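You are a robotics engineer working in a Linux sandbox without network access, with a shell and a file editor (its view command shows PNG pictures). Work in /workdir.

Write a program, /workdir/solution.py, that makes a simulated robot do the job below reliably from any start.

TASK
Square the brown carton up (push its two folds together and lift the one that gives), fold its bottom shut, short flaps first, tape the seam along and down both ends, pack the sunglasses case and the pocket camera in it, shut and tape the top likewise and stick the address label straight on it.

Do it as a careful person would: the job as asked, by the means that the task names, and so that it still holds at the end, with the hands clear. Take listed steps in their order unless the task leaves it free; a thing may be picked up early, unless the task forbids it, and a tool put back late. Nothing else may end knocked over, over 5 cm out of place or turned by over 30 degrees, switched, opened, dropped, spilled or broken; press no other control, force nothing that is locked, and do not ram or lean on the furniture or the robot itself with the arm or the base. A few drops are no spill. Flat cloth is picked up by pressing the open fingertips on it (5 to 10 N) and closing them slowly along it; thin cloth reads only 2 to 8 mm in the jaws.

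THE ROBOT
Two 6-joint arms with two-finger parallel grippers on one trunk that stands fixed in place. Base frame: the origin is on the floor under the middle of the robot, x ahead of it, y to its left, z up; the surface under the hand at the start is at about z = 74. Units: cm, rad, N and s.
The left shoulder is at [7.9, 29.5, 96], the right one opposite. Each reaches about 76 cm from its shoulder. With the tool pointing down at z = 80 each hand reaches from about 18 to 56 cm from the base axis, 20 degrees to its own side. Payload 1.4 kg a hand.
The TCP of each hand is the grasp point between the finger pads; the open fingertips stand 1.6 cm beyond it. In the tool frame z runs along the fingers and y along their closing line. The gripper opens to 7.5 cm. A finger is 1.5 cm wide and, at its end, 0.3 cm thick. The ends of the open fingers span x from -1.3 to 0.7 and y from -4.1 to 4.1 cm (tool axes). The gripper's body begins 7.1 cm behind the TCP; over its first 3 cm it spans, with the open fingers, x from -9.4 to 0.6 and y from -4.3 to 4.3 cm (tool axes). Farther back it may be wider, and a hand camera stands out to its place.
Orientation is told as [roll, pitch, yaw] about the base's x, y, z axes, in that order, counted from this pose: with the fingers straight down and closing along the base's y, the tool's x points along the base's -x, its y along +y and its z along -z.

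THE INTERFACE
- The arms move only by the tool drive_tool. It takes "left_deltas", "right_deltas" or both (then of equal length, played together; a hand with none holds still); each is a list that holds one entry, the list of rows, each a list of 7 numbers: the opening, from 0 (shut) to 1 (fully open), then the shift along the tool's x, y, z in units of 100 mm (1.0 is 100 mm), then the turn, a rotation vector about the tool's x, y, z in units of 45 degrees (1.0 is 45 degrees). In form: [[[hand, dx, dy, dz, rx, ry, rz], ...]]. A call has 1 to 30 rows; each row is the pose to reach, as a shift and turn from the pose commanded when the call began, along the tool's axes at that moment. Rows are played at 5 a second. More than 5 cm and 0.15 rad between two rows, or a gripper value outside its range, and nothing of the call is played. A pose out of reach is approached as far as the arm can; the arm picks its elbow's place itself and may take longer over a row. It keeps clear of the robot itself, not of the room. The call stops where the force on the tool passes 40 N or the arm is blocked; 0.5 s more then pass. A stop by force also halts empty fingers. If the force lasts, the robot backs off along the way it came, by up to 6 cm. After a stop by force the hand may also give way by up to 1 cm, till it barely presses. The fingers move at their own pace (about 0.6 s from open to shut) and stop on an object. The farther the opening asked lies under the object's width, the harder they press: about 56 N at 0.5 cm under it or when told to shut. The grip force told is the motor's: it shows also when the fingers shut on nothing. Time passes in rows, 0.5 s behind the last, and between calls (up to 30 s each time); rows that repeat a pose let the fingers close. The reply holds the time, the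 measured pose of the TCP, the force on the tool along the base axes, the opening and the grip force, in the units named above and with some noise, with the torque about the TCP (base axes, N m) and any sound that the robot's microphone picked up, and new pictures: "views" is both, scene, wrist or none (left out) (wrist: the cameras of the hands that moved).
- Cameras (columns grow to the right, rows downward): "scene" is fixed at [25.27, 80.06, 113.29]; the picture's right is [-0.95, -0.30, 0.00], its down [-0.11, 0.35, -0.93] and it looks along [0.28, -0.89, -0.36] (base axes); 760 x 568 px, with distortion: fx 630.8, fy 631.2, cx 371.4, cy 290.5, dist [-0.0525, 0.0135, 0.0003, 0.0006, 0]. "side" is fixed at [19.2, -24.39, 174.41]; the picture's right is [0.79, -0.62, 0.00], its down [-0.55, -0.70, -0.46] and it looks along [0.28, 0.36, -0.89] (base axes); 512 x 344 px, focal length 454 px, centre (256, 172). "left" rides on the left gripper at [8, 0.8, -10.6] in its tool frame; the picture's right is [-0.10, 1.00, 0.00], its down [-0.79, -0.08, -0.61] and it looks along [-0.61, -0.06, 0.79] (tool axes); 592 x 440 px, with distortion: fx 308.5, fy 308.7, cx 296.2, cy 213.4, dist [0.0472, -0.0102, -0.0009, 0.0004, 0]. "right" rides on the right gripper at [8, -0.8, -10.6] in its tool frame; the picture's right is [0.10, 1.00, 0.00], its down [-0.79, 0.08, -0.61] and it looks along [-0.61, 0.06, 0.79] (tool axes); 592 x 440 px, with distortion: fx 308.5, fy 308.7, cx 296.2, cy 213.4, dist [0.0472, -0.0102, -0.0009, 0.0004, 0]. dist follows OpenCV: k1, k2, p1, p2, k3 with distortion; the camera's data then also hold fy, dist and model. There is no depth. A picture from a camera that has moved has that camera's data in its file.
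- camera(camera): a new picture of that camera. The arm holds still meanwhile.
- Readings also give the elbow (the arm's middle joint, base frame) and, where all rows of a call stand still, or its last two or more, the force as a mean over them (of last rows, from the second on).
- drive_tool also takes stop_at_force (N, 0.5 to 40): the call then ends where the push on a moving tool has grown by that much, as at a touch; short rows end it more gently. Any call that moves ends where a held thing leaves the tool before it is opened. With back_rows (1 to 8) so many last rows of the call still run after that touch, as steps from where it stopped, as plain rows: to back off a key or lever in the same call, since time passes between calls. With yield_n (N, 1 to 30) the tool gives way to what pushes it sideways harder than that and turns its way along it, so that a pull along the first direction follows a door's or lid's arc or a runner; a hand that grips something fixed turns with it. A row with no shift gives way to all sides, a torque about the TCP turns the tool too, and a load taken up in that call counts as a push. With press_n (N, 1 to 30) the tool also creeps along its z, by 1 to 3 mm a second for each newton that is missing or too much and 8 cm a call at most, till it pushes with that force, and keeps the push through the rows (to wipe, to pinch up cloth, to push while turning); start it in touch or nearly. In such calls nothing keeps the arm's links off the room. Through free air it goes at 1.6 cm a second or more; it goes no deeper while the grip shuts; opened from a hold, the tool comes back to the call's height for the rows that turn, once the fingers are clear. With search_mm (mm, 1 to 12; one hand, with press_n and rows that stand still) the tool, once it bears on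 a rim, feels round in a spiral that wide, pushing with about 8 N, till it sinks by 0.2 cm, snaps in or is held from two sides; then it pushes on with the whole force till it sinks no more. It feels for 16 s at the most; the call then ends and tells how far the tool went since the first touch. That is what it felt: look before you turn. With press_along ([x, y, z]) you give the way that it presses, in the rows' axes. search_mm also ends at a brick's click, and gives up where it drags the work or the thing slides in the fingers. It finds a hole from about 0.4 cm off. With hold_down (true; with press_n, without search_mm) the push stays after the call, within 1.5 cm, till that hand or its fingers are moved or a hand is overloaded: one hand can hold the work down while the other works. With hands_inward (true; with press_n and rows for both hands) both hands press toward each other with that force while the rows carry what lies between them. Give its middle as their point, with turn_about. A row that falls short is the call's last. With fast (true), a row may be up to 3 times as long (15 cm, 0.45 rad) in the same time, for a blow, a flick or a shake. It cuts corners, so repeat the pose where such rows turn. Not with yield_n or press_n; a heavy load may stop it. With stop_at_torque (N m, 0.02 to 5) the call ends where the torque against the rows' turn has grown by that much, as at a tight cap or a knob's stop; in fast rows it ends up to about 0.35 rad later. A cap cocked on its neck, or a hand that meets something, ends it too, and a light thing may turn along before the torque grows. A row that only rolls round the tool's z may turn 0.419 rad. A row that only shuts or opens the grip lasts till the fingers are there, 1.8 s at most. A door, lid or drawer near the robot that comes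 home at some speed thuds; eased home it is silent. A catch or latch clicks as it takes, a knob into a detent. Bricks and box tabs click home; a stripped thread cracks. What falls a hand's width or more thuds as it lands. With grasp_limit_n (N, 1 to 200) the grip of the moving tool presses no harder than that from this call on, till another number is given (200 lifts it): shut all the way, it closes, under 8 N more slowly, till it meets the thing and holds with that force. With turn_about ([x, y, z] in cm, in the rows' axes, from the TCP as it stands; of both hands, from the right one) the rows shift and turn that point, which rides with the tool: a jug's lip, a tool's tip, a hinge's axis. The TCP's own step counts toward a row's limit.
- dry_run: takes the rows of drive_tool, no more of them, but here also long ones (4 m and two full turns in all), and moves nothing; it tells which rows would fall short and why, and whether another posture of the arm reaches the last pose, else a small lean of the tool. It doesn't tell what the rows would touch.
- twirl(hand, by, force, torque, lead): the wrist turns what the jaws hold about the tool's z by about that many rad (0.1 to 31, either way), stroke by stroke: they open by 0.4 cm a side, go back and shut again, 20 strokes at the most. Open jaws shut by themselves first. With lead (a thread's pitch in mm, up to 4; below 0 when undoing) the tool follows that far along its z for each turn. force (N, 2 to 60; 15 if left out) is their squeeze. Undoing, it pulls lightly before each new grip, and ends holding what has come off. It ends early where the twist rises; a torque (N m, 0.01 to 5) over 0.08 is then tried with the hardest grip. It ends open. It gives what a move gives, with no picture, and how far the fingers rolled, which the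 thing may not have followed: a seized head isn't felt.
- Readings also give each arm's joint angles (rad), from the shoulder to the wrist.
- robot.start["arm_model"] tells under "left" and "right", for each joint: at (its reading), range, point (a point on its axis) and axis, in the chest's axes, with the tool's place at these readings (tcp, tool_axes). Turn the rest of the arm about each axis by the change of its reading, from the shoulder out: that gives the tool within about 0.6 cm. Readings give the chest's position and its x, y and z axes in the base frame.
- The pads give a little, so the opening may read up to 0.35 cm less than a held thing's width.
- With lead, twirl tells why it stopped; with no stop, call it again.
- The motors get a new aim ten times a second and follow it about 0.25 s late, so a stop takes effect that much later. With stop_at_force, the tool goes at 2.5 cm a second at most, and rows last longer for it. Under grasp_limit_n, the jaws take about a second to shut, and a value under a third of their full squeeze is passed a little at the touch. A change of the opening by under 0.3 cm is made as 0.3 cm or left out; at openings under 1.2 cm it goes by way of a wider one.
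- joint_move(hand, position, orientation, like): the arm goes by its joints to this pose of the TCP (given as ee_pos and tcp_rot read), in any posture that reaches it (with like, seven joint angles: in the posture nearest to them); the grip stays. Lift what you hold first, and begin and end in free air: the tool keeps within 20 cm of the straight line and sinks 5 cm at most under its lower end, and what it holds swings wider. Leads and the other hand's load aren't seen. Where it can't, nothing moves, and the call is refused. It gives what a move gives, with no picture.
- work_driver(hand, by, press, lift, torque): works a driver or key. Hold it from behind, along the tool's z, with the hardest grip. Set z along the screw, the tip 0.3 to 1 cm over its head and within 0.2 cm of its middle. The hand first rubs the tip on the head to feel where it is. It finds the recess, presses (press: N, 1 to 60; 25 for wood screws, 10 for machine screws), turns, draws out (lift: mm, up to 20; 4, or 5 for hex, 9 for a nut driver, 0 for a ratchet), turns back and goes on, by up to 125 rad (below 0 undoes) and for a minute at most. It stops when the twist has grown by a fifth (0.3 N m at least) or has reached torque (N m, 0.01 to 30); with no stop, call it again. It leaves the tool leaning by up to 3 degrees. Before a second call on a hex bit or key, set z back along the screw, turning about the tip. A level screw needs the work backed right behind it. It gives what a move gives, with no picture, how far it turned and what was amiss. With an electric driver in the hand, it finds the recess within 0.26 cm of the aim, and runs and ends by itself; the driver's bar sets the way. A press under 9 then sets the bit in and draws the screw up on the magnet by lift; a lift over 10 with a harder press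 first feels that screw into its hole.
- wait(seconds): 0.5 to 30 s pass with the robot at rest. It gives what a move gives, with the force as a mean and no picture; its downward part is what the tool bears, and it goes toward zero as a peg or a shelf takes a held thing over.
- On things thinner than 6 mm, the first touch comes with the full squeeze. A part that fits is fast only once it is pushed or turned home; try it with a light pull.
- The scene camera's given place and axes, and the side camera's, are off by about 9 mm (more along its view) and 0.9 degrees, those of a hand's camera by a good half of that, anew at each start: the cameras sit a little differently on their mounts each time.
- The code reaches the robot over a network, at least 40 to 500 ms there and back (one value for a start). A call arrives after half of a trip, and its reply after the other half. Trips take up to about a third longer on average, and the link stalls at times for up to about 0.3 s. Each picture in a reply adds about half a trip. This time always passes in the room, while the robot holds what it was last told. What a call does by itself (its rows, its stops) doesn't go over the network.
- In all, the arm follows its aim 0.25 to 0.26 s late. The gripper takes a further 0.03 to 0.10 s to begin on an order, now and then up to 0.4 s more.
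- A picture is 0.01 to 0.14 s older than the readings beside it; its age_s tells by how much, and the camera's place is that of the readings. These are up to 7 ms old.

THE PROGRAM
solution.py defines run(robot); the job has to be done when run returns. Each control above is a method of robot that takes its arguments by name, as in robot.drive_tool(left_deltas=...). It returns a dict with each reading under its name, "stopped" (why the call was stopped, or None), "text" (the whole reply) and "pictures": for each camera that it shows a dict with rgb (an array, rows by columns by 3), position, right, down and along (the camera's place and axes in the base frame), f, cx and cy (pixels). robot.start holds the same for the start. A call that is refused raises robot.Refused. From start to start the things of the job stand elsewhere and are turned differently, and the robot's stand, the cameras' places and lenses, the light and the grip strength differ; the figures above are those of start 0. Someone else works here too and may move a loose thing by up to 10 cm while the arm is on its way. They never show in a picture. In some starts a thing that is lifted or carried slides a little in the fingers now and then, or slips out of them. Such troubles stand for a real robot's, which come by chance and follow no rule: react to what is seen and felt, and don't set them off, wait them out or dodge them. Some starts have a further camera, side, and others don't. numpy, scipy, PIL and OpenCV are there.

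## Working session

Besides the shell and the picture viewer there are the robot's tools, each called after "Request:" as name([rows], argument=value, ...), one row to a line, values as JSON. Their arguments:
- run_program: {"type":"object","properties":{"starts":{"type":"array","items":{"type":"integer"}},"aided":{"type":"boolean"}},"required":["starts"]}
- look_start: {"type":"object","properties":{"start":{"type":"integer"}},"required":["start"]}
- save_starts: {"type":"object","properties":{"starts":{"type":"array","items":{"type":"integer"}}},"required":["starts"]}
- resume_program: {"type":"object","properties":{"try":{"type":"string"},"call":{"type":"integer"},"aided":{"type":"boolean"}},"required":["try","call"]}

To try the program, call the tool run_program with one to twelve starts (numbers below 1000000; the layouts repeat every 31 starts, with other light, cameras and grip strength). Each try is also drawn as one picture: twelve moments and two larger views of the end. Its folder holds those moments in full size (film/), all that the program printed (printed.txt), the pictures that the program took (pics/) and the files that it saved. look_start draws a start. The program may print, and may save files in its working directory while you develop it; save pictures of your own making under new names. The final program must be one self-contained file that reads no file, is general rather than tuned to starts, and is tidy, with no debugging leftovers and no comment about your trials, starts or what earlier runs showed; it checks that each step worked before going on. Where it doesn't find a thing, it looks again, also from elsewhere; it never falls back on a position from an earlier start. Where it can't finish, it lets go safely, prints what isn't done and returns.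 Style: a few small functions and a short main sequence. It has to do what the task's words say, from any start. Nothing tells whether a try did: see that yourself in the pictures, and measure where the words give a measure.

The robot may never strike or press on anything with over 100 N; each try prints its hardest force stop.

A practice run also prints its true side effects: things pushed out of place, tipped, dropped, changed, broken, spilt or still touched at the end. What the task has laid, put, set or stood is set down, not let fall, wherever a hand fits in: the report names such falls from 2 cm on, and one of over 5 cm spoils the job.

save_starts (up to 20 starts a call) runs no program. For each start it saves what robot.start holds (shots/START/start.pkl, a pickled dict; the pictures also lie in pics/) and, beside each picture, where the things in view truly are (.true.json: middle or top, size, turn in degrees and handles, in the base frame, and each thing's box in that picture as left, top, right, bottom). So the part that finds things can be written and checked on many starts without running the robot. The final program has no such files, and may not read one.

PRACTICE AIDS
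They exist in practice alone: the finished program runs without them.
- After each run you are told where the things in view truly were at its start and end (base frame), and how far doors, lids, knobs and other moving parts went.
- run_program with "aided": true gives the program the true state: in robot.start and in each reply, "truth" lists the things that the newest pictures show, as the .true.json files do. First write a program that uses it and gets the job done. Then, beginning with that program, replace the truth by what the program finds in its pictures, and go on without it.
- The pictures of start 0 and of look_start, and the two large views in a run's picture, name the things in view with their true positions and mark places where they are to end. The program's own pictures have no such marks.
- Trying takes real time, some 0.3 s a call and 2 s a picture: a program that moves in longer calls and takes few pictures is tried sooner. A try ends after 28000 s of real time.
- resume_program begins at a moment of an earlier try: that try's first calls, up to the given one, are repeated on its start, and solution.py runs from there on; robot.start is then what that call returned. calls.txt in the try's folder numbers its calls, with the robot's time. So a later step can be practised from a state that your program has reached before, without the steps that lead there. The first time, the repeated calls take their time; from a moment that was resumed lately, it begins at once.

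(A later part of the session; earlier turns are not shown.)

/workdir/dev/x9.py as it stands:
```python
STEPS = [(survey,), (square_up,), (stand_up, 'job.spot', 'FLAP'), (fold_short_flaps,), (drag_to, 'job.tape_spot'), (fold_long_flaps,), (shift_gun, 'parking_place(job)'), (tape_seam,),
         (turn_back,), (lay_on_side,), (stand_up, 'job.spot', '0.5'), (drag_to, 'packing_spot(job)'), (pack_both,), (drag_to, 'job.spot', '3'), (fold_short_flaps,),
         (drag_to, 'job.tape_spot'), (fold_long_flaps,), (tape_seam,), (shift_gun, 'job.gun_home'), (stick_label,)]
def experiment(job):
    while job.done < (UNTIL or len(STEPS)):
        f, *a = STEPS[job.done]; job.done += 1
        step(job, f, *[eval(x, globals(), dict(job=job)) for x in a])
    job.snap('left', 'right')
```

```bash
cd /workdir && wc -l src/*.py dev/harness.py dev/x9.py && cat src/a_core.py src/b0_things.py
```

```text
  403 src/a_core.py
   12 src/b0_things.py
  174 src/b1_sight.py
   74 src/b2_models.py
  202 src/b3_job.py
  383 src/c_steps.py
  151 src/d_taping.py
   78 src/e_packing.py
  144 src/f_label.py
   89 dev/harness.py
    8 dev/x9.py
 1718 total
"""Make up the brown carton, pack it, tape it shut and label it.

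Units are cm, degrees and N, in the robot's base frame.
"""
import functools
import itertools
import re
from typing import NamedTuple

import cv2
import numpy as np
from scipy.ndimage import map_coordinates
from scipy.spatial.transform import Rotation

X, Y, Z = np.eye(3)
ZERO = np.zeros(3)
TABLE = 74.0


class Trouble(Exception):
    """A step did not work and could not be put right."""


# ---------------------------------------------------------------- geometry

def vec(*parts):
    return np.array(parts, float)


def norm(v):
    return float(np.linalg.norm(v))


def unit(v):
    return np.asarray(v, float) / norm(v)


def cosd(angle):
    return np.cos(np.radians(angle))


def sind(angle):
    return np.sin(np.radians(angle))


def wrap(angle, period=360):
    return (angle + period / 2) % period - period / 2


def heading(v):
    return float(np.degrees(np.arctan2(v[1], v[0])))


def turn(axis, angle):
    x, y, z = axis
    K = np.array([[0, -z, y], [z, 0, -x], [-y, x, 0]])
    return np.eye(3) + sind(angle) * K + (1 - cosd(angle)) * K @ K


def rotvec(R):
    return Rotation.from_matrix(R).as_rotvec()


def matrix(rotation_vector):
    return Rotation.from_rotvec(rotation_vector).as_matrix()


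class Frame(NamedTuple):
    """Where a thing is: a point of it and its axes."""
    p: np.ndarray
    R: np.ndarray

    def at(self, x=0.0, y=0.0, z=0.0):
        return self.p + self.R @ vec(x, y, z)

    def local(self, points):
        return (points - self.p) @ self.R

    def moved(self, x=0.0, y=0.0, z=0.0):
        return Frame(self.at(x, y, z), self.R)

    def turned(self, angle):
        return Frame(self.p, turn(Z, angle) @ self.R)

    def child(self, inner):
        """A frame that is given in this one's axes."""
        return Frame(self.at(*inner.p), self.R @ inner.R)

    def inverse(self):
        return Frame(-self.p @ self.R, self.R.T)

    def near(self, other, distance, angle):
        return norm((self.p - other.p)[:2]) < distance and abs(wrap(self.yaw - other.yaw)) < angle

    @property
    def yaw(self):
        return heading(self.R[:, 0])


def level(x, y, z, yaw):
    return Frame(vec(x, y, z), turn(Z, yaw))


def nudge(numbers):
    """A frame from a shift and a rotation vector."""
    return Frame(numbers[:3], matrix(np.radians(numbers[3:])))


def camera_frame(picture):
    return Frame(vec(*picture["position"]), matrix(rotvec(np.column_stack([picture[axis] for axis in ("right", "down", "along")]))))


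# ---------------------------------------------------------------- the arms

DOWN = np.diag([-1.0, 1.0, -1.0])
FINGERTIP, WRIST = vec(0, 0, 1.6), vec(-4.4, 0, -16.6)
UPPER_ARM, FOREARM, WRIST_LINK = 26.4, 25.23, 7.4
JOINT_LOW, JOINT_HIGH = vec(-140, -88, -20, -74.2, -88, -118), vec(140, 118, 161, 101.8, 88, 118)
JOINT_STIFFNESS = vec(140, 140, 140, 17.5, 17.5, 17.5)    # N cm per degree
ERROR_SPREAD = vec(0.6, 0.4, 0.5, 2, 1.2, 3, *[0.6] * 3, *[0.35] * 6)    # joint offsets, the arm's shift, the camera's shift and turn
WIDE = 7.5
DECK = (level(0, 0, 77, 0), vec(16, 60, 10))    # what the arms stand on
SHOULDERS = [(level(6, y, 100, 0), vec(6, 6, 14)) for y in (-30, 30)]


class Way(NamedTuple):
    """A pose for a hand's working point, with the jaws' opening and the force to push with."""
    p: np.ndarray
    R: np.ndarray
    grip: float = None
    push: np.ndarray = ZERO

    def shifted(self, by):
        return self._replace(p=self.p + by)

    def jaws(self, grip):
        return self._replace(grip=grip)

    def pushing(self, push):
        return self._replace(push=push)


def tool(azimuth, lean, roll=0.0):
    """Tool axes with the fingers leaning from straight down to point toward an azimuth."""
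    return turn(Z, azimuth) @ turn(Y, -lean) @ turn(Z, roll) @ DOWN


def shoulder(side):
    return vec(6, 30 * side, 96)


def arm_joints(side, tcp, R):
    """Joint angles for a pose, and by about how many degrees it lies within the arm's range."""
    wrist = tcp + R @ WRIST - shoulder(side)
    swing = heading(wrist)
    M = turn(Z, -swing) @ R @ DOWN
    pitch, roll = heading((M[2, 2], M[0, 2])), heading((M[1, 1], M[1, 0]))
    lean = -np.degrees(np.arcsin(np.clip(M[1, 2], -1, 1)))
    out, up = norm(wrist[:2]) - 2 + WRIST_LINK * sind(pitch), wrist[2] + WRIST_LINK * cosd(pitch)
    span = np.hypot(out, up)
    elbow = np.degrees(np.arccos(np.clip((span ** 2 - UPPER_ARM ** 2 - FOREARM ** 2) / (2 * UPPER_ARM * FOREARM), -1, 1)))
    lift = heading((up, out)) - heading((UPPER_ARM + FOREARM * cosd(elbow), FOREARM * sind(elbow)))
    q = vec(swing, lift, elbow, pitch + 180 - lift - elbow, lean, roll)
    return q, min((q - JOINT_LOW).min(), (JOINT_HIGH - q).min(), 4 * (UPPER_ARM + FOREARM - span))


def arm_chain(side, q):
    """The pose for joint angles, with a point on each joint's axis and the axes."""
    A = turn(Z, q[0])
    points = [shoulder(side), shoulder(side) + 2 * A[:, 0]]
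    for length, slope in zip((UPPER_ARM, FOREARM, WRIST_LINK), np.cumsum(q[1:4])):
        points.append(points[-1] + length * A @ turn(Y, slope)[:, 2])
    B = A @ turn(Y, q[1:4].sum() - 180)
    C = B @ turn(X, q[4])
    R = C @ turn(Z, q[5]) @ DOWN
    axes = [Z, A[:, 1], A[:, 1], A[:, 1], B[:, 0], C[:, 2]]
    return points[-1] - R @ WRIST, R, np.array(points + points[-1:]), np.array(axes)


def beads(start, end, radius, count):
    return np.column_stack([np.linspace(start, end, count), np.full(count, radius)])


def hand_beads(side, opening):
    """Balls (x, y, z, radius in tool axes) that fill the gripper, its camera and the wrist."""
    parts = [beads((-4.4, 0, -10), (-4.4, 0, -19), 3.0, 4), beads((1, 0, -10), (8, 0, -11), 1.0, 4),
             [(8.4, 0.8 * side, -11.2, 1.8)], beads((-8, 0, -7.2), (-0.8, 0, -7.2), 1.4, 4)]
    for s in (-1, 1):
        plate, finger = s * max(3.1, opening / 2 + 1.3), s * (opening / 2 + 0.2)
        parts += [beads((-8, plate, -7.2), (-0.8, plate, -7.2), 1.4, 4),
                  beads((-0.3, finger, 0), (-0.5, finger + 0.5 * s, -5), 0.6, 4), [(0, finger, 1.3, 0.2)],
                  beads((-1.9, finger, 0), (-8.4, finger + 0.5 * s, -5.5), 0.6, 6)]
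    return np.vstack(parts)


def clearance(balls, blocks):
    """The least distance from balls to blocks, each a frame and its half sizes."""
    least = np.inf
    for frame, half in blocks:
        d = np.abs(frame.local(balls[:, :3])) - half
        least = min(least, (np.linalg.norm(d.clip(0), axis=1) + d.max(1).clip(None, 0) - balls[:, 3]).min())
    return least


def gap_between(balls, others):
    return (np.linalg.norm(balls[:, None, :3] - others[:, :3], axis=2) - balls[:, 3:] - others[:, 3]).min()


class Hand:
    """One arm: what it reads, what it was last told, and the point of it that does the work."""

    def __init__(self, rig, name, side):
        self.rig, self.name, self.side = rig, name, side
        self.point, self.load, self.load_at = FINGERTIP, 0.0, ZERO
        self.way, self.aside = Way(ZERO, DOWN, WIDE), False
        self.errors = np.zeros(len(ERROR_SPREAD))
        self.grey = None    # the table as the hand's camera shows it
        self.read(rig.robot.start)
        self.mount = self.reading.inverse().child(camera_frame(rig.robot.start["pictures"][name]))
        self.resync()

    @property
    def other(self):
        return self.rig.hands[self.side > 0]

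    def read(self, reply):
        self.reading = Frame(vec(*reply[self.name + "_ee_pos"]), Rotation.from_euler("xyz", reply[self.name + "_tcp_rot"]).as_matrix() @ DOWN)
        self.tcp, self.R = self.bent(self.reading, self.errors[:6], self.errors[6:9])
        self.opening = reply[self.name + "_gripper_width"]

    def bent(self, pose, angles, shift):
        """A pose of the tool after each joint has turned a little and the whole arm has shifted."""
        q = arm_joints(self.side, *pose)[0]
        (p0, R0), (p1, R1) = arm_chain(self.side, q)[:2], arm_chain(self.side, q + angles)[:2]
        return Frame(pose.p + p1 - p0 + shift, R1 @ R0.T @ pose.R)

    def camera(self, reading, errors):
        """Where the hand's camera truly is at a reading of the tool."""
        return self.bent(reading, errors[:6], errors[6:9]).child(self.mount).child(nudge(errors[9:]))

    def look(self):
        return View(self, self.rig.call("camera", camera=self.name)["pictures"][self.name])

    @property
    def p(self):
        return self.tcp + self.R @ self.point

    def resync(self):
        """After a stop the robot counts from where the hand is."""
        self.sent, self.bias = self.reading, ZERO
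        self.way = Way(self.p, self.R, self.way.grip)

    def work_with(self, point=FINGERTIP, load=0.0, load_at=ZERO):
        """From now on ways are for this point (tool axes), and the arm bears this load."""
        self.way = self.way.shifted(self.way.R @ (point - self.point))
        self.point, self.load, self.load_at = point, load, load_at

    def joints(self, way):
        return arm_joints(self.side, way.p - way.R @ self.point, way.R)

    def balls(self, way):
        """Balls that fill the hand at a way, and the wrist's motor that stands out behind it."""
        balls = hand_beads(self.side, way.grip or 0.0)
        _, _, points, axes = arm_chain(self.side, self.joints(way)[0])
        return np.vstack([np.column_stack([(balls[:, :3] - self.point) @ way.R.T + way.p, balls[:, 3]]),
                          beads(points[4] + 3 * axes[4], points[4] + 7.6 * axes[4], 2.9, 3)])

    def ease(self, ways, blocks=()):
        """1 if the ways are well in reach and clear of the blocks, under 0 if they are not at all."""
        return min(1.0, *(min(self.joints(w)[1] / 10, clearance(self.balls(w), blocks)) for w in ways))

    def command(self, way):
        """The pose to ask for, so that the soft joints come to rest at the way and push as it says."""
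        tcp, R, points, axes = arm_chain(self.side, self.joints(way)[0])
        torque = np.cross(axes, tcp + R @ self.point - points) @ way.push
        torque += np.cross(axes, tcp + R @ self.load_at - points) @ Z * self.load
        return self.bent(Frame(way.p - way.R @ self.point, way.R), torque / JOINT_STIFFNESS - self.errors[:6], self.bias - self.errors[6:9])

    def between(self, a, b, share, by_joints):
        if by_joints:
            tcp, R = arm_chain(self.side, (1 - share) * self.joints(a)[0] + share * self.joints(b)[0])[:2]
            return Way(tcp + R @ self.point, R, b.grip)
        R = a.R @ matrix(share * rotvec(a.R.T @ b.R))
        return Way(a.p + share * (b.p - a.p), R, b.grip, a.push + share * (b.push - a.push))

    def rows_needed(self, a, b, step, by_joints):
        poses = [self.command(self.between(a, b, share, by_joints)) for share in np.linspace(0, 1, 5)]
        rates = [max(norm(p - p0) / step, norm(rotvec(R0.T @ R)) / 0.13) for (p0, R0), (p, R) in zip(poses, poses[1:])]
        return max(1, int(np.ceil(4 * max(rates))))

    def send(self, poses):
        """The poses as rows, which count from the pose that was sent last."""
        (p0, R0), self.sent = self.sent, poses[-1][:2]
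        return [[[float(grip / WIDE), *(R0.T @ (p - p0) / 10).tolist(), *(rotvec(R0.T @ R) * 4 / np.pi).tolist()] for p, R, grip in poses]]

    def miss(self, firmly=False):
        """By how much the hand is off its way. Unless firmly, the direction it pushes in is left out."""
        miss = self.way.p - self.p
        return miss if firmly or not self.way.push.any() else miss - miss @ unit(self.way.push) * unit(self.way.push)

    def move(self, *ways, **options):
        return self.rig.move({self: list(ways)}, **options)

    def settle(self, way, **options):
        return self.rig.settle({self: way}, **options)

    def set_jaws(self, grip, **options):
        return self.move(self.way.jaws(grip), hold=2, **options)


class Rig:
    """Both arms, moved along ways."""

    def __init__(self, robot):
        self.robot, self.heard = robot, ""
        self.left, self.right = self.hands = Hand(self, "left", 1), Hand(self, "right", -1)

    def call(self, name, **arguments):
        reply = getattr(self.robot, name)(**arguments)
        self.heard += f" {reply.get('heard') or ''}"
        if "left_ee_pos" in reply:
            for hand in self.hands:
                hand.read(reply)
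        return reply

    def move(self, plans, step=3.5, hold=0, steer=0.0, firmly=False, by_joints=False, **options):
        """Play each hand's ways together. With steer, that share of the miss is made up for from then on."""
        plans = {hand: [ways] if isinstance(ways, Way) else ways for hand, ways in plans.items()}
        rows = {hand: [] for hand in plans}
        for k in range(max(map(len, plans.values()))):
            goals = {hand: ways[min(k, len(ways) - 1)] for hand, ways in plans.items()}
            goals = {hand: way.jaws(hand.way.grip) if way.grip is None else way for hand, way in goals.items()}
            count = max(hand.rows_needed(hand.way, goal, step, by_joints) for hand, goal in goals.items())
            for hand, goal in goals.items():
                rows[hand] += [hand.between(hand.way, goal, (i + 1) / count, by_joints) for i in range(count)]
                hand.way = goal
        went = self.play({hand: ways + ways[-1:] * hold for hand, ways in rows.items()}, options)
        for hand in plans:
            hand.bias = np.clip(hand.bias + steer * hand.miss(firmly), -3, 3)
        return went

    def play(self, rows, options):
        rows = {hand: self.within_limits(hand, ways) for hand, ways in rows.items()}
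        length = max(map(len, rows.values()))
        for first in range(0, length, 30):
            parts = {hand: (poses + poses[-1:] * length)[first:min(first + 30, length)] for hand, poses in rows.items()}
            reply = self.call("drive_tool", **{hand.name + "_deltas": hand.send(part) for hand, part in parts.items()}, **options)
            fell_short = re.search(r"out of reach.*?row (\d+)", reply["text"])
            for hand, part in parts.items():
                if reply["stopped"] or fell_short:
                    hand.resync()
                if fell_short and not reply["stopped"]:
                    hand.sent = part[int(fell_short[1]) - 1][:2]
            if reply["stopped"] or fell_short:
                return False
        return True

    @staticmethod
    def within_limits(hand, ways):
        """The poses to send for these ways, with more put in where a step would be too long."""
        poses, (p0, R0) = [], hand.sent
        for way in ways:
            p, R = hand.command(way)
            swing = rotvec(R0.T @ R)
            count = int(max(norm(p - p0) / 4.8, norm(swing) / 0.145)) + 1
            poses += [(p0 + (p - p0) * i / count, R0 @ matrix(swing * i / count), way.grip) for i in range(1, count + 1)]
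            p0, R0 = p, R
        return poses

    def settle(self, goals, within=0.2, tries=3, firmly=False, **options):
        """Go to the ways and correct until the readings agree with them."""
        for _ in range(tries):
            if not self.move(goals, hold=1, steer=0.8, firmly=firmly, **options):
                return False
            if all(norm(hand.miss(firmly)) < within for hand in goals):
                break
        return True

    def travel(self, plans, must_arrive=True):
        """A long way through free air."""
        if all(norm(way.p - hand.way.p) + norm(way.R - hand.way.R) < 0.01 and way.grip == hand.way.grip for hand, way in plans.items()):
            return
        for hand in plans:
            hand.bias = ZERO
        if not self.move(plans, by_joints=True) and must_arrive:
            raise Trouble("an arm was stopped on its way")
        for hand in plans:
            if not hand.load and (norm(hand.miss()) > 1 or norm(rotvec(hand.R.T @ hand.way.R)) > 0.05):
                self.call("wait", seconds=1)
                hand.resync()


def easiest(options, ease):
    """The first of the options that is easy enough, or else the easiest."""
    best, best_ease = None, -np.inf
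    for option in options:
        value = ease(*option)
        if value > best_ease:
            best, best_ease = option, value
        if value >= 1:
            break
    return best



# ---------------------------------------------------------------- the things

LONG, SHORT, HIGH, FLAP, BOARD = 20.0, 14.0, 10.1, 7.0, 0.35    # the carton
CARTON = vec(SHORT / 2 + BOARD, LONG / 2 + BOARD, HIGH / 2 + BOARD)
TRAY_TOP, TRAY, GUN_BOARD = TABLE + 1.2, vec(16.5, 8.5, 0.6), vec(16.5, 7.5, 0.6)
LABEL_LENGTH, LABEL_WIDTH, LABEL_HEIGHT = 11.4, 7.6, TRAY_TOP + 7.5
SIZES = {"case": vec(5.2, 14, 3.8), "camera": vec(5.6, 9.6, 3.4), "label": vec(LABEL_LENGTH, LABEL_WIDTH, 0.2)}
ROLL, ROLLER, HANDLE = vec(4.1, 1.0, 0), vec(14.2, -5.1, 0), vec(-6, -1.7, -0.8)    # on the tape gun
ROLLER_RADIUS, GUN_HEIGHT, GUN_WEIGHT = 1.15, TRAY_TOP + 2.9, 4.9
TAPING_YAW = -42.0
```

```bash
cd /workdir && cat src/b1_sight.py src/b2_models.py
```

```text
# ---------------------------------------------------------------- seeing

# Each colour is a line between two shades (log red/green, log blue/green), a width, and a range of log brightness against the table's.
COLOURS = {"card": ((0.20, -0.42), (0.38, -0.80), 0.19, -1.7, 1), "tape": ((0.38, -0.74), (0.72, -1.60), 0.22, -2.2, 1),
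           "red": ((0.60, 0.10), (1.30, 0.25), 0.35, -2.6, 1), "blue": ((-0.35, 0.36), (-0.65, 0.60), 0.27, -2.0, 1),
           "green": ((-0.18, -0.03), (-0.36, -0.10), 0.13, -1.7, 1), "white": ((-0.03, 0.06), (0.06, -0.12), 0.16, -0.25, 1),
           "dark": ((0.0, 0.06), (0.05, -0.08), 0.10, -5, -0.35)}
FINGERS = np.array([(0, 440), (0, 320), (185, 155), (235, 155), (235, 325), (345, 325), (345, 150), (400, 150), (592, 320), (592, 440)])


def soft(value):
    """A smooth step from 0 to 1 where the value turns positive."""
    return 0.5 + 0.5 * np.tanh(value)


def sample(image, pixels):
    """The values of an image at pixels (column, row), and 0 outside it."""
    return map_coordinates(image, (pixels[..., 1], pixels[..., 0]), order=1)


class Part(NamedTuple):
    """A convex piece of a thing."""
    colour: str
    corners: np.ndarray


def corners_of(parts):
    return np.vstack([part.corners for part in parts])


class Edges(NamedTuple):
    """Points on an outline, as mixes of the parts' corners, and where a picture shows them."""
    mix: np.ndarray
    normal: np.ndarray
    pixel: np.ndarray
    weight: np.ndarray
    in_sight: np.ndarray

    def misses(self, view, corners):
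        return ((view.project(self.mix @ corners) - self.pixel) * self.normal).sum(1) * self.weight

    def agreeing(self, view, corners):
        """Which share of the outline lies on the edges, if enough of it is in sight."""
        hits = (self.weight > 0) & (abs(self.misses(view, corners)) < 1.6)
        return hits @ self.in_sight / max(self.in_sight.sum(), 0.6 * len(hits), 1)


class View:
    """A picture from a hand's camera, free of distortion and of colour cast, with the place it was taken from."""

    def __init__(self, hand, picture):
        self.hand, self.reading = hand, camera_frame(picture).child(hand.mount.inverse())
        self.camera, self.maps = hand.camera(self.reading, hand.errors), {}
        self.focal, self.centre = vec(picture["f"], picture.get("fy", picture["f"])), vec(picture["cx"], picture["cy"])
        lens = np.column_stack([np.diag(self.focal), self.centre]).tolist() + [[0, 0, 1]]
        self.rgb = cv2.undistort(np.asarray(picture["rgb"], np.uint8), np.array(lens), vec(*picture.get("dist", [0] * 5)))
        levels = np.log(cv2.GaussianBlur(self.rgb.astype(np.float32), (0, 0), 0.7) + 3)
        shade, light = levels[..., ::2] - levels[..., 1:2], levels[..., 1]
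        if hand.grey is None:
            pale = (light > np.percentile(light, 60)) & (np.abs(shade).max(2) < 0.25)
            hand.grey = np.median(shade[pale], 0), np.median(light[pale])
        self.shade, self.light = shade - hand.grey[0], light - hand.grey[1]
        fingers = cv2.fillPoly(np.zeros(light.shape, np.uint8), [FINGERS], 1) & (self.light < -0.6)
        self.clear = cv2.erode(np.float32(self.rgb.any(2) & ~fingers.astype(bool)), np.ones((5, 5)))

    def likeness(self, colour):
        if colour not in self.maps:
            a, b, width, darkest, lightest = map(np.float32, COLOURS[colour])
            share = ((self.shade - a) @ (b - a) / ((b - a) @ (b - a))).clip(0, 1)
            off = np.linalg.norm(self.shade - a - share[..., None] * (b - a), axis=2)
            likeness = soft(3 - 3 * off / width) * soft(6 * (self.light - darkest)) * soft(6 * (lightest - self.light))
            printed = colour == "white"
            self.maps[colour] = cv2.morphologyEx(likeness, cv2.MORPH_CLOSE, np.ones((7, 7))) if printed else likeness
        return self.maps[colour]

    def project(self, points):
        local = self.camera.local(points)
        return self.centre + self.focal * local[..., :2] / local[..., 2:].clip(1.5)

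    def share(self, colour, points):
        """How many of the points show a colour, and how many are in sight."""
        pixels = self.project(points)
        in_sight = sample(self.clear, pixels)
        return vec((sample(self.likeness(colour), pixels) * in_sight).sum(), in_sight.sum())

    def outline(self, parts, colour, spacing):
        """Points along the outline of the parts of a colour, as mixes of corners, and their outward normals."""
        corners, mixes, normals, first = corners_of(parts), [], [], 0
        pixels, single, covered = self.project(corners), np.eye(len(corners)), np.zeros(self.light.shape, np.uint8)
        for part in parts:
            if part.colour == colour:
                ring = first + cv2.convexHull(np.float32(pixels[first:first + len(part.corners)]), returnPoints=False)[:, 0]
                cv2.fillConvexPoly(covered, np.int32(16 * pixels[ring]), 1, shift=4)
                for a, b in zip(ring, np.roll(ring, -1)):
                    count = int(norm(corners[b] - corners[a]) / spacing + 0.7)
                    shares = (np.arange(count)[:, None] + 0.5) / max(count, 1)
                    mixes.append((1 - shares) * single[a] + shares * single[b])
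                    normals += [unit((pixels[b] - pixels[a])[::-1] * (1, -1))] * count
            first += len(part.corners)
        mix, normal = np.vstack(mixes), np.reshape(normals, (-1, 2))
        outer = sample(np.float32(covered), self.project(mix @ corners) + 2.5 * normal) < 0.3
        return mix[outer], normal[outer]

    def agreement(self, parts, shifts):
        """For each shift of the parts, how much of their outline has their colour inside it and not outside."""
        total = 0
        for colour in {part.colour for part in parts}:
            mix, normal = self.outline(parts, colour, 1.6)
            pixels, likeness = self.project(mix @ corners_of(parts) + shifts[:, None]), cv2.blur(self.likeness(colour), (5, 5))
            inside, outside = sample(likeness, pixels - 6 * normal), sample(likeness, pixels + 6 * normal)
            total = total + ((inside * (1.3 - outside) - 0.3) * sample(self.clear, pixels + 6 * normal)).sum(1)
        return total

    def edges(self, parts, reach):
        """Where, within some pixels of the parts' outline, their colour ends."""
        found, steps = [], np.arange(-reach - 2, reach + 2.1, 0.5)
        for colour in {part.colour for part in parts}:
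            mix, normal = self.outline(parts, colour, 0.7)
            pixel, offsets = self.project(mix @ corners_of(parts)), steps[4:-4]
            inside, clear = (sample(image, pixel[:, None] + steps[:, None] * normal[:, None]) for image in (self.likeness(colour), self.clear))
            fall = (inside[:, :-8] - inside[:, 8:]).clip(0) * clear[:, 8:]
            best = (fall * np.exp(-0.5 * (offsets / reach) ** 2)).argmax(1)
            slope = (inside[:, 3:-5] - inside[:, 5:-3]).clip(0) * (abs(offsets - offsets[best, None]) <= 2) + 1e-9
            strength = fall[np.arange(len(best)), best]
            found.append((mix, normal, pixel + (slope @ offsets / slope.sum(1))[:, None] * normal, strength * (strength > 0.35), clear.min(1)))
        return Edges(*map(np.concatenate, zip(*found)))


def solve(misses, start, guess, spread, scale, rounds=2):
    """The numbers that make the misses least, keeping within about spread of the guess and making light of misses over scale."""
    numbers, spread = np.array(start, float), np.array(spread, float)
    for _ in range(rounds):
        now, step = misses(numbers), np.zeros(len(numbers))
        slopes = np.column_stack([(misses(numbers + 1e-3 * change) - now) * 1e3 for change in np.diag(spread)])
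        for _ in range(4):
            trust = slopes.T / (scale ** 2 + (now + slopes @ step) ** 2)
            step = -np.linalg.solve(trust @ slopes + np.eye(len(step)), trust @ now + (numbers - guess) / spread)
        numbers = numbers + step * spread
    return numbers


def fit(scene, guess, spread, views, reaches=(12, 8, 5, 3, 3)):
    """Change a scene's numbers until its outline lies on the edges in the views. Tells them, and which share of it does in each view."""
    numbers = guess
    for reach in reaches:
        edges = [view.edges(scene(numbers), reach) for view in views]

        def misses(trial):
            corners = corners_of(scene(trial))
            return np.concatenate([found.misses(view, corners) for found, view in zip(edges, views)])
        numbers = solve(misses, numbers, guess, spread, reach / 4)
    corners = corners_of(scene(numbers))
    return numbers, vec(*(found.agreeing(view, corners) for found, view in zip(edges, views)))


def search(model, guess, views, span, turns, shapes=((),)):
    """The frame within a span of the guess, turned by one of the turns, and the shape with which a model agrees best with the views."""
    shifts = np.array(list(itertools.product(np.arange(-span, span + 0.1), np.arange(-span, span + 0.1), [0])))
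    options = list(itertools.product(map(guess.turned, turns), shapes))
    scores = np.array([sum(view.agreement(model(frame, *shape), shifts) for view in views) for frame, shape in options])
    option, shift = np.unravel_index(scores.argmax(), scores.shape)
    frame, shape = options[option]
    return Frame(frame.p + shifts[shift], frame.R), shape


def locate(model, guess, views, span=11, turns=range(-30, 31, 6), shapes=((),), slack=()):
    """Where a thing stands level near a guess, its shape's numbers, and how much of its outline the best view shows there."""
    def place(numbers):
        return level(*numbers[:2], guess.p[2], numbers[2])
    rough, shape = search(model, guess, views, span, turns, shapes)
    numbers, shares = fit(lambda numbers: model(place(numbers), *numbers[3:]), np.r_[rough.p[:2], rough.yaw, shape], np.r_[1, 1, 3, slack], views)
    return place(numbers), numbers[3:], shares.max()


# ---------------------------------------------------------------- what the things look like

def block(colour, frame, xs, ys, zs):
    return Part(colour, frame.p + np.array(list(itertools.product(xs, ys, zs))) @ frame.R.T)


def disc(colour, frame, radius, zs):
    return Part(colour, np.array([frame.at(radius * cosd(angle), radius * sind(angle), z) for angle in range(0, 360, 15) for z in zs]))


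def rounded(colour, frame, size, bevel):
    corners = [block(colour, frame, *np.outer(size / 2 - bevel * (1 - axis), (-1, 1))).corners for axis in (X, Y, Z)]
    return Part(colour, np.vstack(corners))


def tube_parts(tube, angle=2, foot=FLAP):
    """The carton lying on its front wall, opened by an angle. Its frame is under that wall's middle; foot is its far end's length."""
    def panel(y, z, slope, width, half, layer):
        frame = Frame(tube.at(0, y, z), tube.R @ turn(X, -slope))
        return [block("card", frame, (-half, half), (-width, 0), layer),
                block("card", frame, (-half - FLAP, half + foot), (BOARD - width, -BOARD), layer)]
    under, over = (-BOARD, 0), (0, BOARD)
    bottom = [block("card", tube, (HIGH / 2,), (-LONG / 2, LONG / 2), (0, SHORT))] if foot < FLAP else []
    return (panel(LONG / 2, BOARD, 0, LONG, HIGH / 2, under) + panel(-LONG / 2, BOARD, angle, SHORT, HIGH / 2 - BOARD, under)
            + panel(LONG / 2, BOARD, angle, SHORT, HIGH / 2 - BOARD, over)
            + panel(LONG / 2 - SHORT * cosd(angle), BOARD + SHORT * sind(angle), 0, LONG, HIGH / 2, over) + bottom)


def carton_parts(box, foot, shear, *angles):
    """The upright carton. Its frame lies amid the upper hinges; the angles are its left, right, far and near flap's."""
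    across = turn(Z, shear)
    slant = np.column_stack([across[:, 0], Y, Z])
    parts = [block("card", Frame(box.p, box.R @ slant), (-CARTON[0], CARTON[0]), (-CARTON[1], CARTON[1]), (-HIGH - min(foot, FLAP - BOARD), -BOARD / 2))]
    sides = [(across @ turn(Z, 90 * end), end * LONG / 2 * Y - BOARD * Z, SHORT) for end in (1, -1)]
    sides += [(turn(Z, 90 - 90 * end), end * SHORT / 2 * across[:, 0], LONG) for end in (1, -1)]
    for (outward, hinge, width), angle in zip(sides, angles):
        flap = box.child(Frame(hinge, outward @ turn(Y, -angle)))
        parts.append(block("card", flap, (0, BOARD), (BOARD - width / 2, width / 2 - BOARD), (0, FLAP)))
    return parts


def gun_parts(gun):
    """The tape gun's handle and hub."""
    return [block("blue", gun, (-15.35, -2.5), (-2.8, -0.6), (-1.6, 1.6)), disc("blue", gun.moved(*ROLL), 3.8, (2.4,))]


def case_parts(case):
    return [rounded("red", case, SIZES["case"], 0.6)]


def camera_parts(camera):
    """The pocket camera's body, lens ring and flash."""
    return [block("dark", camera, (-2.7, 2.7), (-4.7, 4.7), (-1.7, 0.7)), disc("white", camera.moved(0, -1.3), 2.0, (1.6,)),
            block("white", camera, (0.6, 1.6), (2.05, 3.75), (0.8,))]


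def label_parts(label, start=-LABEL_LENGTH / 2):
    return [block("white", label, (start, LABEL_LENGTH / 2), (-LABEL_WIDTH / 2, LABEL_WIDTH / 2), (0,))]


def feeder_parts(label):
    return label_parts(label) + [block("dark", label, (-2.9, 8.4), (-5.9, 5.9), (-7.5, -0.2))]


def on_tray(tray):
    """Where to begin looking for the case, the pocket camera and the label."""
    return {"case": tray.moved(-4.5, 0, 2.5), "camera": tray.moved(-12.8, 0, 2.3), "label": tray.moved(7.3, 0, 8.1)}


def tray_parts(tray):
    things = on_tray(tray)
    return [block("green", tray, (-15.8, 15.8), (-7.8, 7.8), (TRAY[2],))] + case_parts(things["case"]) + feeder_parts(things["label"])
```

```bash
cd /workdir && cat src/b3_job.py
```

```text
# ---------------------------------------------------------------- finding the things

def viewing_way(point, azimuth, slant, distance, roll=0.0):
    """A pose that has a point in the free half of the hand's picture."""
    sight = tool(azimuth, slant, roll)
    R = sight @ turn(Y, 17)
    return Way(point - distance * sight[:, 2] + R @ vec(-8, 0, 12.2), R, WIDE)


def safe_to_look(job, hand, way):
    """Whether a hand can go to a way, well over the things on the table and away from the robot itself."""
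    q, margin = hand.joints(way)
    if margin < 9 or q[2] > 116:
        return False
    balls = hand.balls(way)
    return ((balls[:, 2] - balls[:, 3]).min() > 92 and balls[:, 0].max() < 56 and clearance(balls, SHOULDERS) > 2
            and clearance(balls, job.carton_space()) > 2 and gap_between(balls, hand.other.balls(rest_way(hand.other, 15))) > 6)


def varied_viewpoints(job, hand, point, count):
    """Poses to see a point from that differ as much as they can in every joint, in the order of the wrist's roll."""
    options = itertools.product(range(-180, 180, 20), (20, 35, 50, 62), (36, 46), (-90, -45, 0, 45, 90))
    ways = [way for way in (viewing_way(point, *option) for option in options) if safe_to_look(job, hand, way)]
    angles = np.array([hand.joints(way)[0] for way in ways])
    scaled, chosen = angles / angles.std(0), [0]
    while len(chosen) < count:
        chosen.append(np.linalg.norm(scaled[:, None] - scaled[chosen], axis=2).min(1).argmax())
    return [ways[k] for k in sorted(chosen, key=lambda k: angles[k, 5])]


def next_viewpoint(job, hands, point, views):
    """The handiest hand and pose to see a point from, well away from where the views were taken."""
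    options = itertools.product(range(-120, 121, 15), (20, 32, 44, 56), (36, 44, 52), (0, -45, 45))
    for (aside, *more), hand in itertools.product(sorted(options, key=lambda option: abs(option - vec(0, 30, 44, 0)) @ (1, 2, 2, 0.7)), hands):
        way = viewing_way(point, heading(point - shoulder(hand.side)) + aside, *more)
        if all(norm(way.p - view.reading.at(*FINGERTIP)) > 9 for view in views[-3:]) and safe_to_look(job, hand, way):
            return hand, way
    return hands[0], rest_way(hands[0], -10)


def view_from(job, hand, way):
    job.rig.travel({hand: way, hand.other: rest_way(hand.other, 15)}, must_arrive=False)
    return take_views(job.rig, [hand])


def take_views(rig, hands):
    rig.call("wait", seconds=0.6)
    return [hand.look() for hand in hands]


def calibrate(rig, views, flat):
    """Work out the arms' errors from views of the flat carton. Tells where it lies and how well each view agrees."""
    def sighting(view):
        """The carton's edges in one view, wherever the arm's errors have put them."""
        rough = search(tube_parts, flat, [view], 7, range(-12, 13, 3))[0]

        def scene(numbers):
            return tube_parts(rough.child(nudge(numbers)))
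        return view.edges(scene(fit(scene, np.zeros(6), (2, 2, 1, 3, 3, 3), [view])[0]), 3)

    def scene(numbers):
        for view in views:
            view.camera = view.hand.camera(view.reading, numbers[3:].reshape(2, -1)[int(view.hand.side < 0)])
        return corners_of(tube_parts(level(*numbers[:2], TABLE, numbers[2])))

    def misses(numbers):
        corners = scene(numbers)
        return np.concatenate([found.misses(view, corners) for found, view in zip(edges, views)])
    spread = np.r_[10, 10, 20, ERROR_SPREAD, ERROR_SPREAD] / 4    # edge points share their errors, so they count for less
    numbers = guess = np.r_[flat.p[:2], flat.yaw, np.zeros(len(spread) - 3)]
    edges = [sighting(view) for view in views]
    for scale in (20, 6, 2, 0.7, 0.7):
        numbers = solve(misses, numbers, guess, spread, scale, rounds=1)
        corners, flat = scene(numbers), level(*numbers[:2], TABLE, numbers[2])
        if scale <= 2:
            edges = [view.edges(tube_parts(flat), 3 + scale) for view in views]
    for hand, errors in zip(rig.hands, numbers[3:].reshape(2, -1)):
        hand.errors = errors
    return flat, vec(*(found.agreeing(view, corners) for found, view in zip(edges, views)))



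def table_edge(views):
    """How far ahead of the robot the pale table begins."""
    xs = np.arange(14, 42, 0.5)
    rows = [np.linspace((x, -15, TABLE), (x, 40, TABLE), 100) for x in xs]
    pale, in_sight = np.transpose([sum(view.share("white", row) for view in views) for row in rows])
    shares = pale / (in_sight + 20)
    return xs[(shares[3:] - shares[:-3]).argmax()] + 0.75


class Job:
    """The robot, and what it knows of the things on the table."""

    def __init__(self, robot):
        self.rig = Rig(robot)
        self.carton = self.gun = self.gun_home = self.tray = self.feeder = self.leaflet = self.edge = self.spot = self.tape_spot = None
        self.loose = {}    # what still lies on the tray
        self.opened = 2.0    # the angle between the carton's walls
        self.flaps = np.zeros(4)    # how far the left, right, far and near flap are folded in

    def carton_space(self):
        """A block that holds the carton and its flaps."""
        if self.carton is None:
            return []
        top = self.carton.p[2] + (FLAP * cosd(self.flaps.min()) if self.carton.p[2] > TABLE else SHORT * sind(self.opened) + 1)
        return [(level(*self.carton.p[:2], TABLE, self.carton.yaw), vec(13, 13, top - TABLE))]

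    def blocks(self, but=None):
        """What the hands have to keep clear of."""
        blocks = [*self.boards(), (self.leaflet, vec(5, 26, 15)),
                  (self.feeder.moved(2.9, 0, -3.8), vec(5.4, 5.9, 3.75)), (self.feeder.moved(-2.85, 0, -0.15), vec(0.35, 4.8, 0.1))]
        blocks += [(frame, SIZES[name] / 2) for name, frame in self.loose.items() if name != but]
        if self.gun:
            blocks += [(Frame(self.gun.at(*ROLL), turn(Z, angle)), vec(4.9, 2.7, 2.9)) for angle in (0, 60, 120)]
            blocks += [(self.gun.moved(-9.3, -1.7), vec(6, 1.1, 1.7)), (self.gun.moved(11, -3.5), vec(4.3, 2.8, 2.9))]
        return blocks

    def boards(self):
        return [(self.tray, TRAY), (self.gun_home.moved(0.7, 0, TABLE + TRAY[2] - GUN_HEIGHT), GUN_BOARD)]

    def room_around(self, spot, half):
        """How far a rectangle on the table is from the tray and the tape gun's board."""
        grid = itertools.product(np.linspace(-half[0], half[0], 7), np.linspace(-half[1], half[1], 9), TRAY[2:])
        return clearance(np.pad(spot.p + np.array(list(grid)) @ spot.R.T, ((0, 0), (0, 1))), self.boards())

    def is_free(self, spot, from_edge, from_tray):
        """Whether the carton can stand on a spot."""
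        return spot.p[0] >= self.edge + from_edge and self.room_around(spot, CARTON) > from_tray

    def free_spot(self, x, yaw):
        """The place nearest to the robot's middle where the carton can stand."""
        return easiest([(level(x, y, TABLE, yaw),) for y in np.arange(0, 20, 0.5)], lambda spot: self.is_free(spot, 0, 2.5))[0]

    def find(self, what, model, guess, hands, enough=0.62, **options):
        """Look for a thing from one place after another, till it is plain or two looks agree. Two hands look first from where they rest."""
        views, aim = [], guess
        for _ in range(7):
            views += view_from(self, *next_viewpoint(self, hands, aim.p, views)) if views or len(hands) == 1 else take_views(self.rig, hands)
            frame, shape, share = locate(model, guess, views[-3:], **options)
            self.seen(what, frame, shape, share, views[-3:], model)
            if share > enough or share > 0.45 and aim is not guess and frame.near(aim, 0.7, 4):
                self.rig.travel({hand: rest_way(hand) for hand in self.rig.hands})
                return frame, shape
            aim = frame if share > 0.35 else guess
        raise Trouble(f"the {what} was not found")

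    def find_lying(self, angles, foot=FLAP):
        """Where the carton lies, and how far it is open: about one of the angles."""
        self.carton, (self.opened,) = self.find("lying carton", functools.partial(tube_parts, foot=foot), self.carton, self.rig.hands,
                                                shapes=[(angle,) for angle in angles], slack=(3,))
        return self.carton

    def find_upright(self):
        foot = self.carton.p[2] - TABLE - HIGH
        self.carton, _ = self.find("carton", lambda box, *shape: carton_parts(box, foot, *shape), self.carton, self.rig.hands,
                                   shapes=[(0, *self.flaps)], slack=(4, 6, 6, 6, 6))
        return self.carton

    def find_gun(self):
        self.gun = self.find("tape gun", gun_parts, self.gun, [self.rig.left])[0]
        return self.gun

    def find_loose(self, name):
        model = {"case": case_parts, "camera": camera_parts, "label": feeder_parts}[name]
        self.loose[name] = self.find(name, model, self.loose[name], [self.rig.right])[0]
        return self.loose[name]

    def find_hanging_label(self, hand, guess):
        def label(numbers):
            return guess.moved(BENDS_AT).child(nudge(numbers)).moved(-BENDS_AT)
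        views = take_views(self.rig, [hand])
        numbers, shares = fit(lambda numbers: label_parts(label(numbers), BENDS_AT), np.zeros(6), (0.6, 0.6, 0.4, 8, 8, 8), views, (20, 14, 8, 5, 3))
        self.seen("hanging", label(numbers), numbers, shares[0], views, lambda frame, *_: label_parts(frame, BENDS_AT))
        return label(numbers)


def get_to_know_arms(job):
    """Find the flat carton and use it to work out the arms' errors. Tells the views that were taken of it."""
    rig = job.rig
    rig.travel({hand: above(hand, hand.way, 103) for hand in rig.hands})
    for swing in (-40, -25, -55):
        rig.travel({hand: rest_way(hand, swing) for hand in rig.hands})
        flat = search(tube_parts, level(45, 20, TABLE, 0), take_views(rig, rig.hands), 18, range(-40, 41, 5))[0]
        views = [view for hand in rig.hands for way in varied_viewpoints(job, hand, flat.at(0, -SHORT / 2), 9) for view in view_from(job, hand, way)]
        job.carton, shares = calibrate(rig, views, flat)
        job.note("calibrated", (shares * 100).round(), *(hand.errors for hand in rig.hands))
        if np.median(shares) > 0.6:
            return views
    raise Trouble("the flat carton was not found")


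def survey(job):
    job.edge = table_edge(get_to_know_arms(job))
    job.gun = job.gun_home = job.find("tape gun", gun_parts, level(45, 41, GUN_HEIGHT, 0), [job.rig.left], span=16)[0]
    job.tray = job.find("tray", tray_parts, level(48, -23, TABLE + TRAY[2], 0), [job.rig.right], 0.5, span=20, turns=range(0, 360, 10))[0]
    job.loose = on_tray(job.tray)
    job.feeder = job.loose["label"]
    job.leaflet = level(max(60, job.carton.p[0] + 15) + 5, job.carton.p[1] - SHORT / 2, TABLE, 0)
    job.spot, job.tape_spot = job.free_spot(max(36, job.edge + 8.5), 0), job.free_spot(max(38.5, job.edge + 10.5), TAPING_YAW)
```

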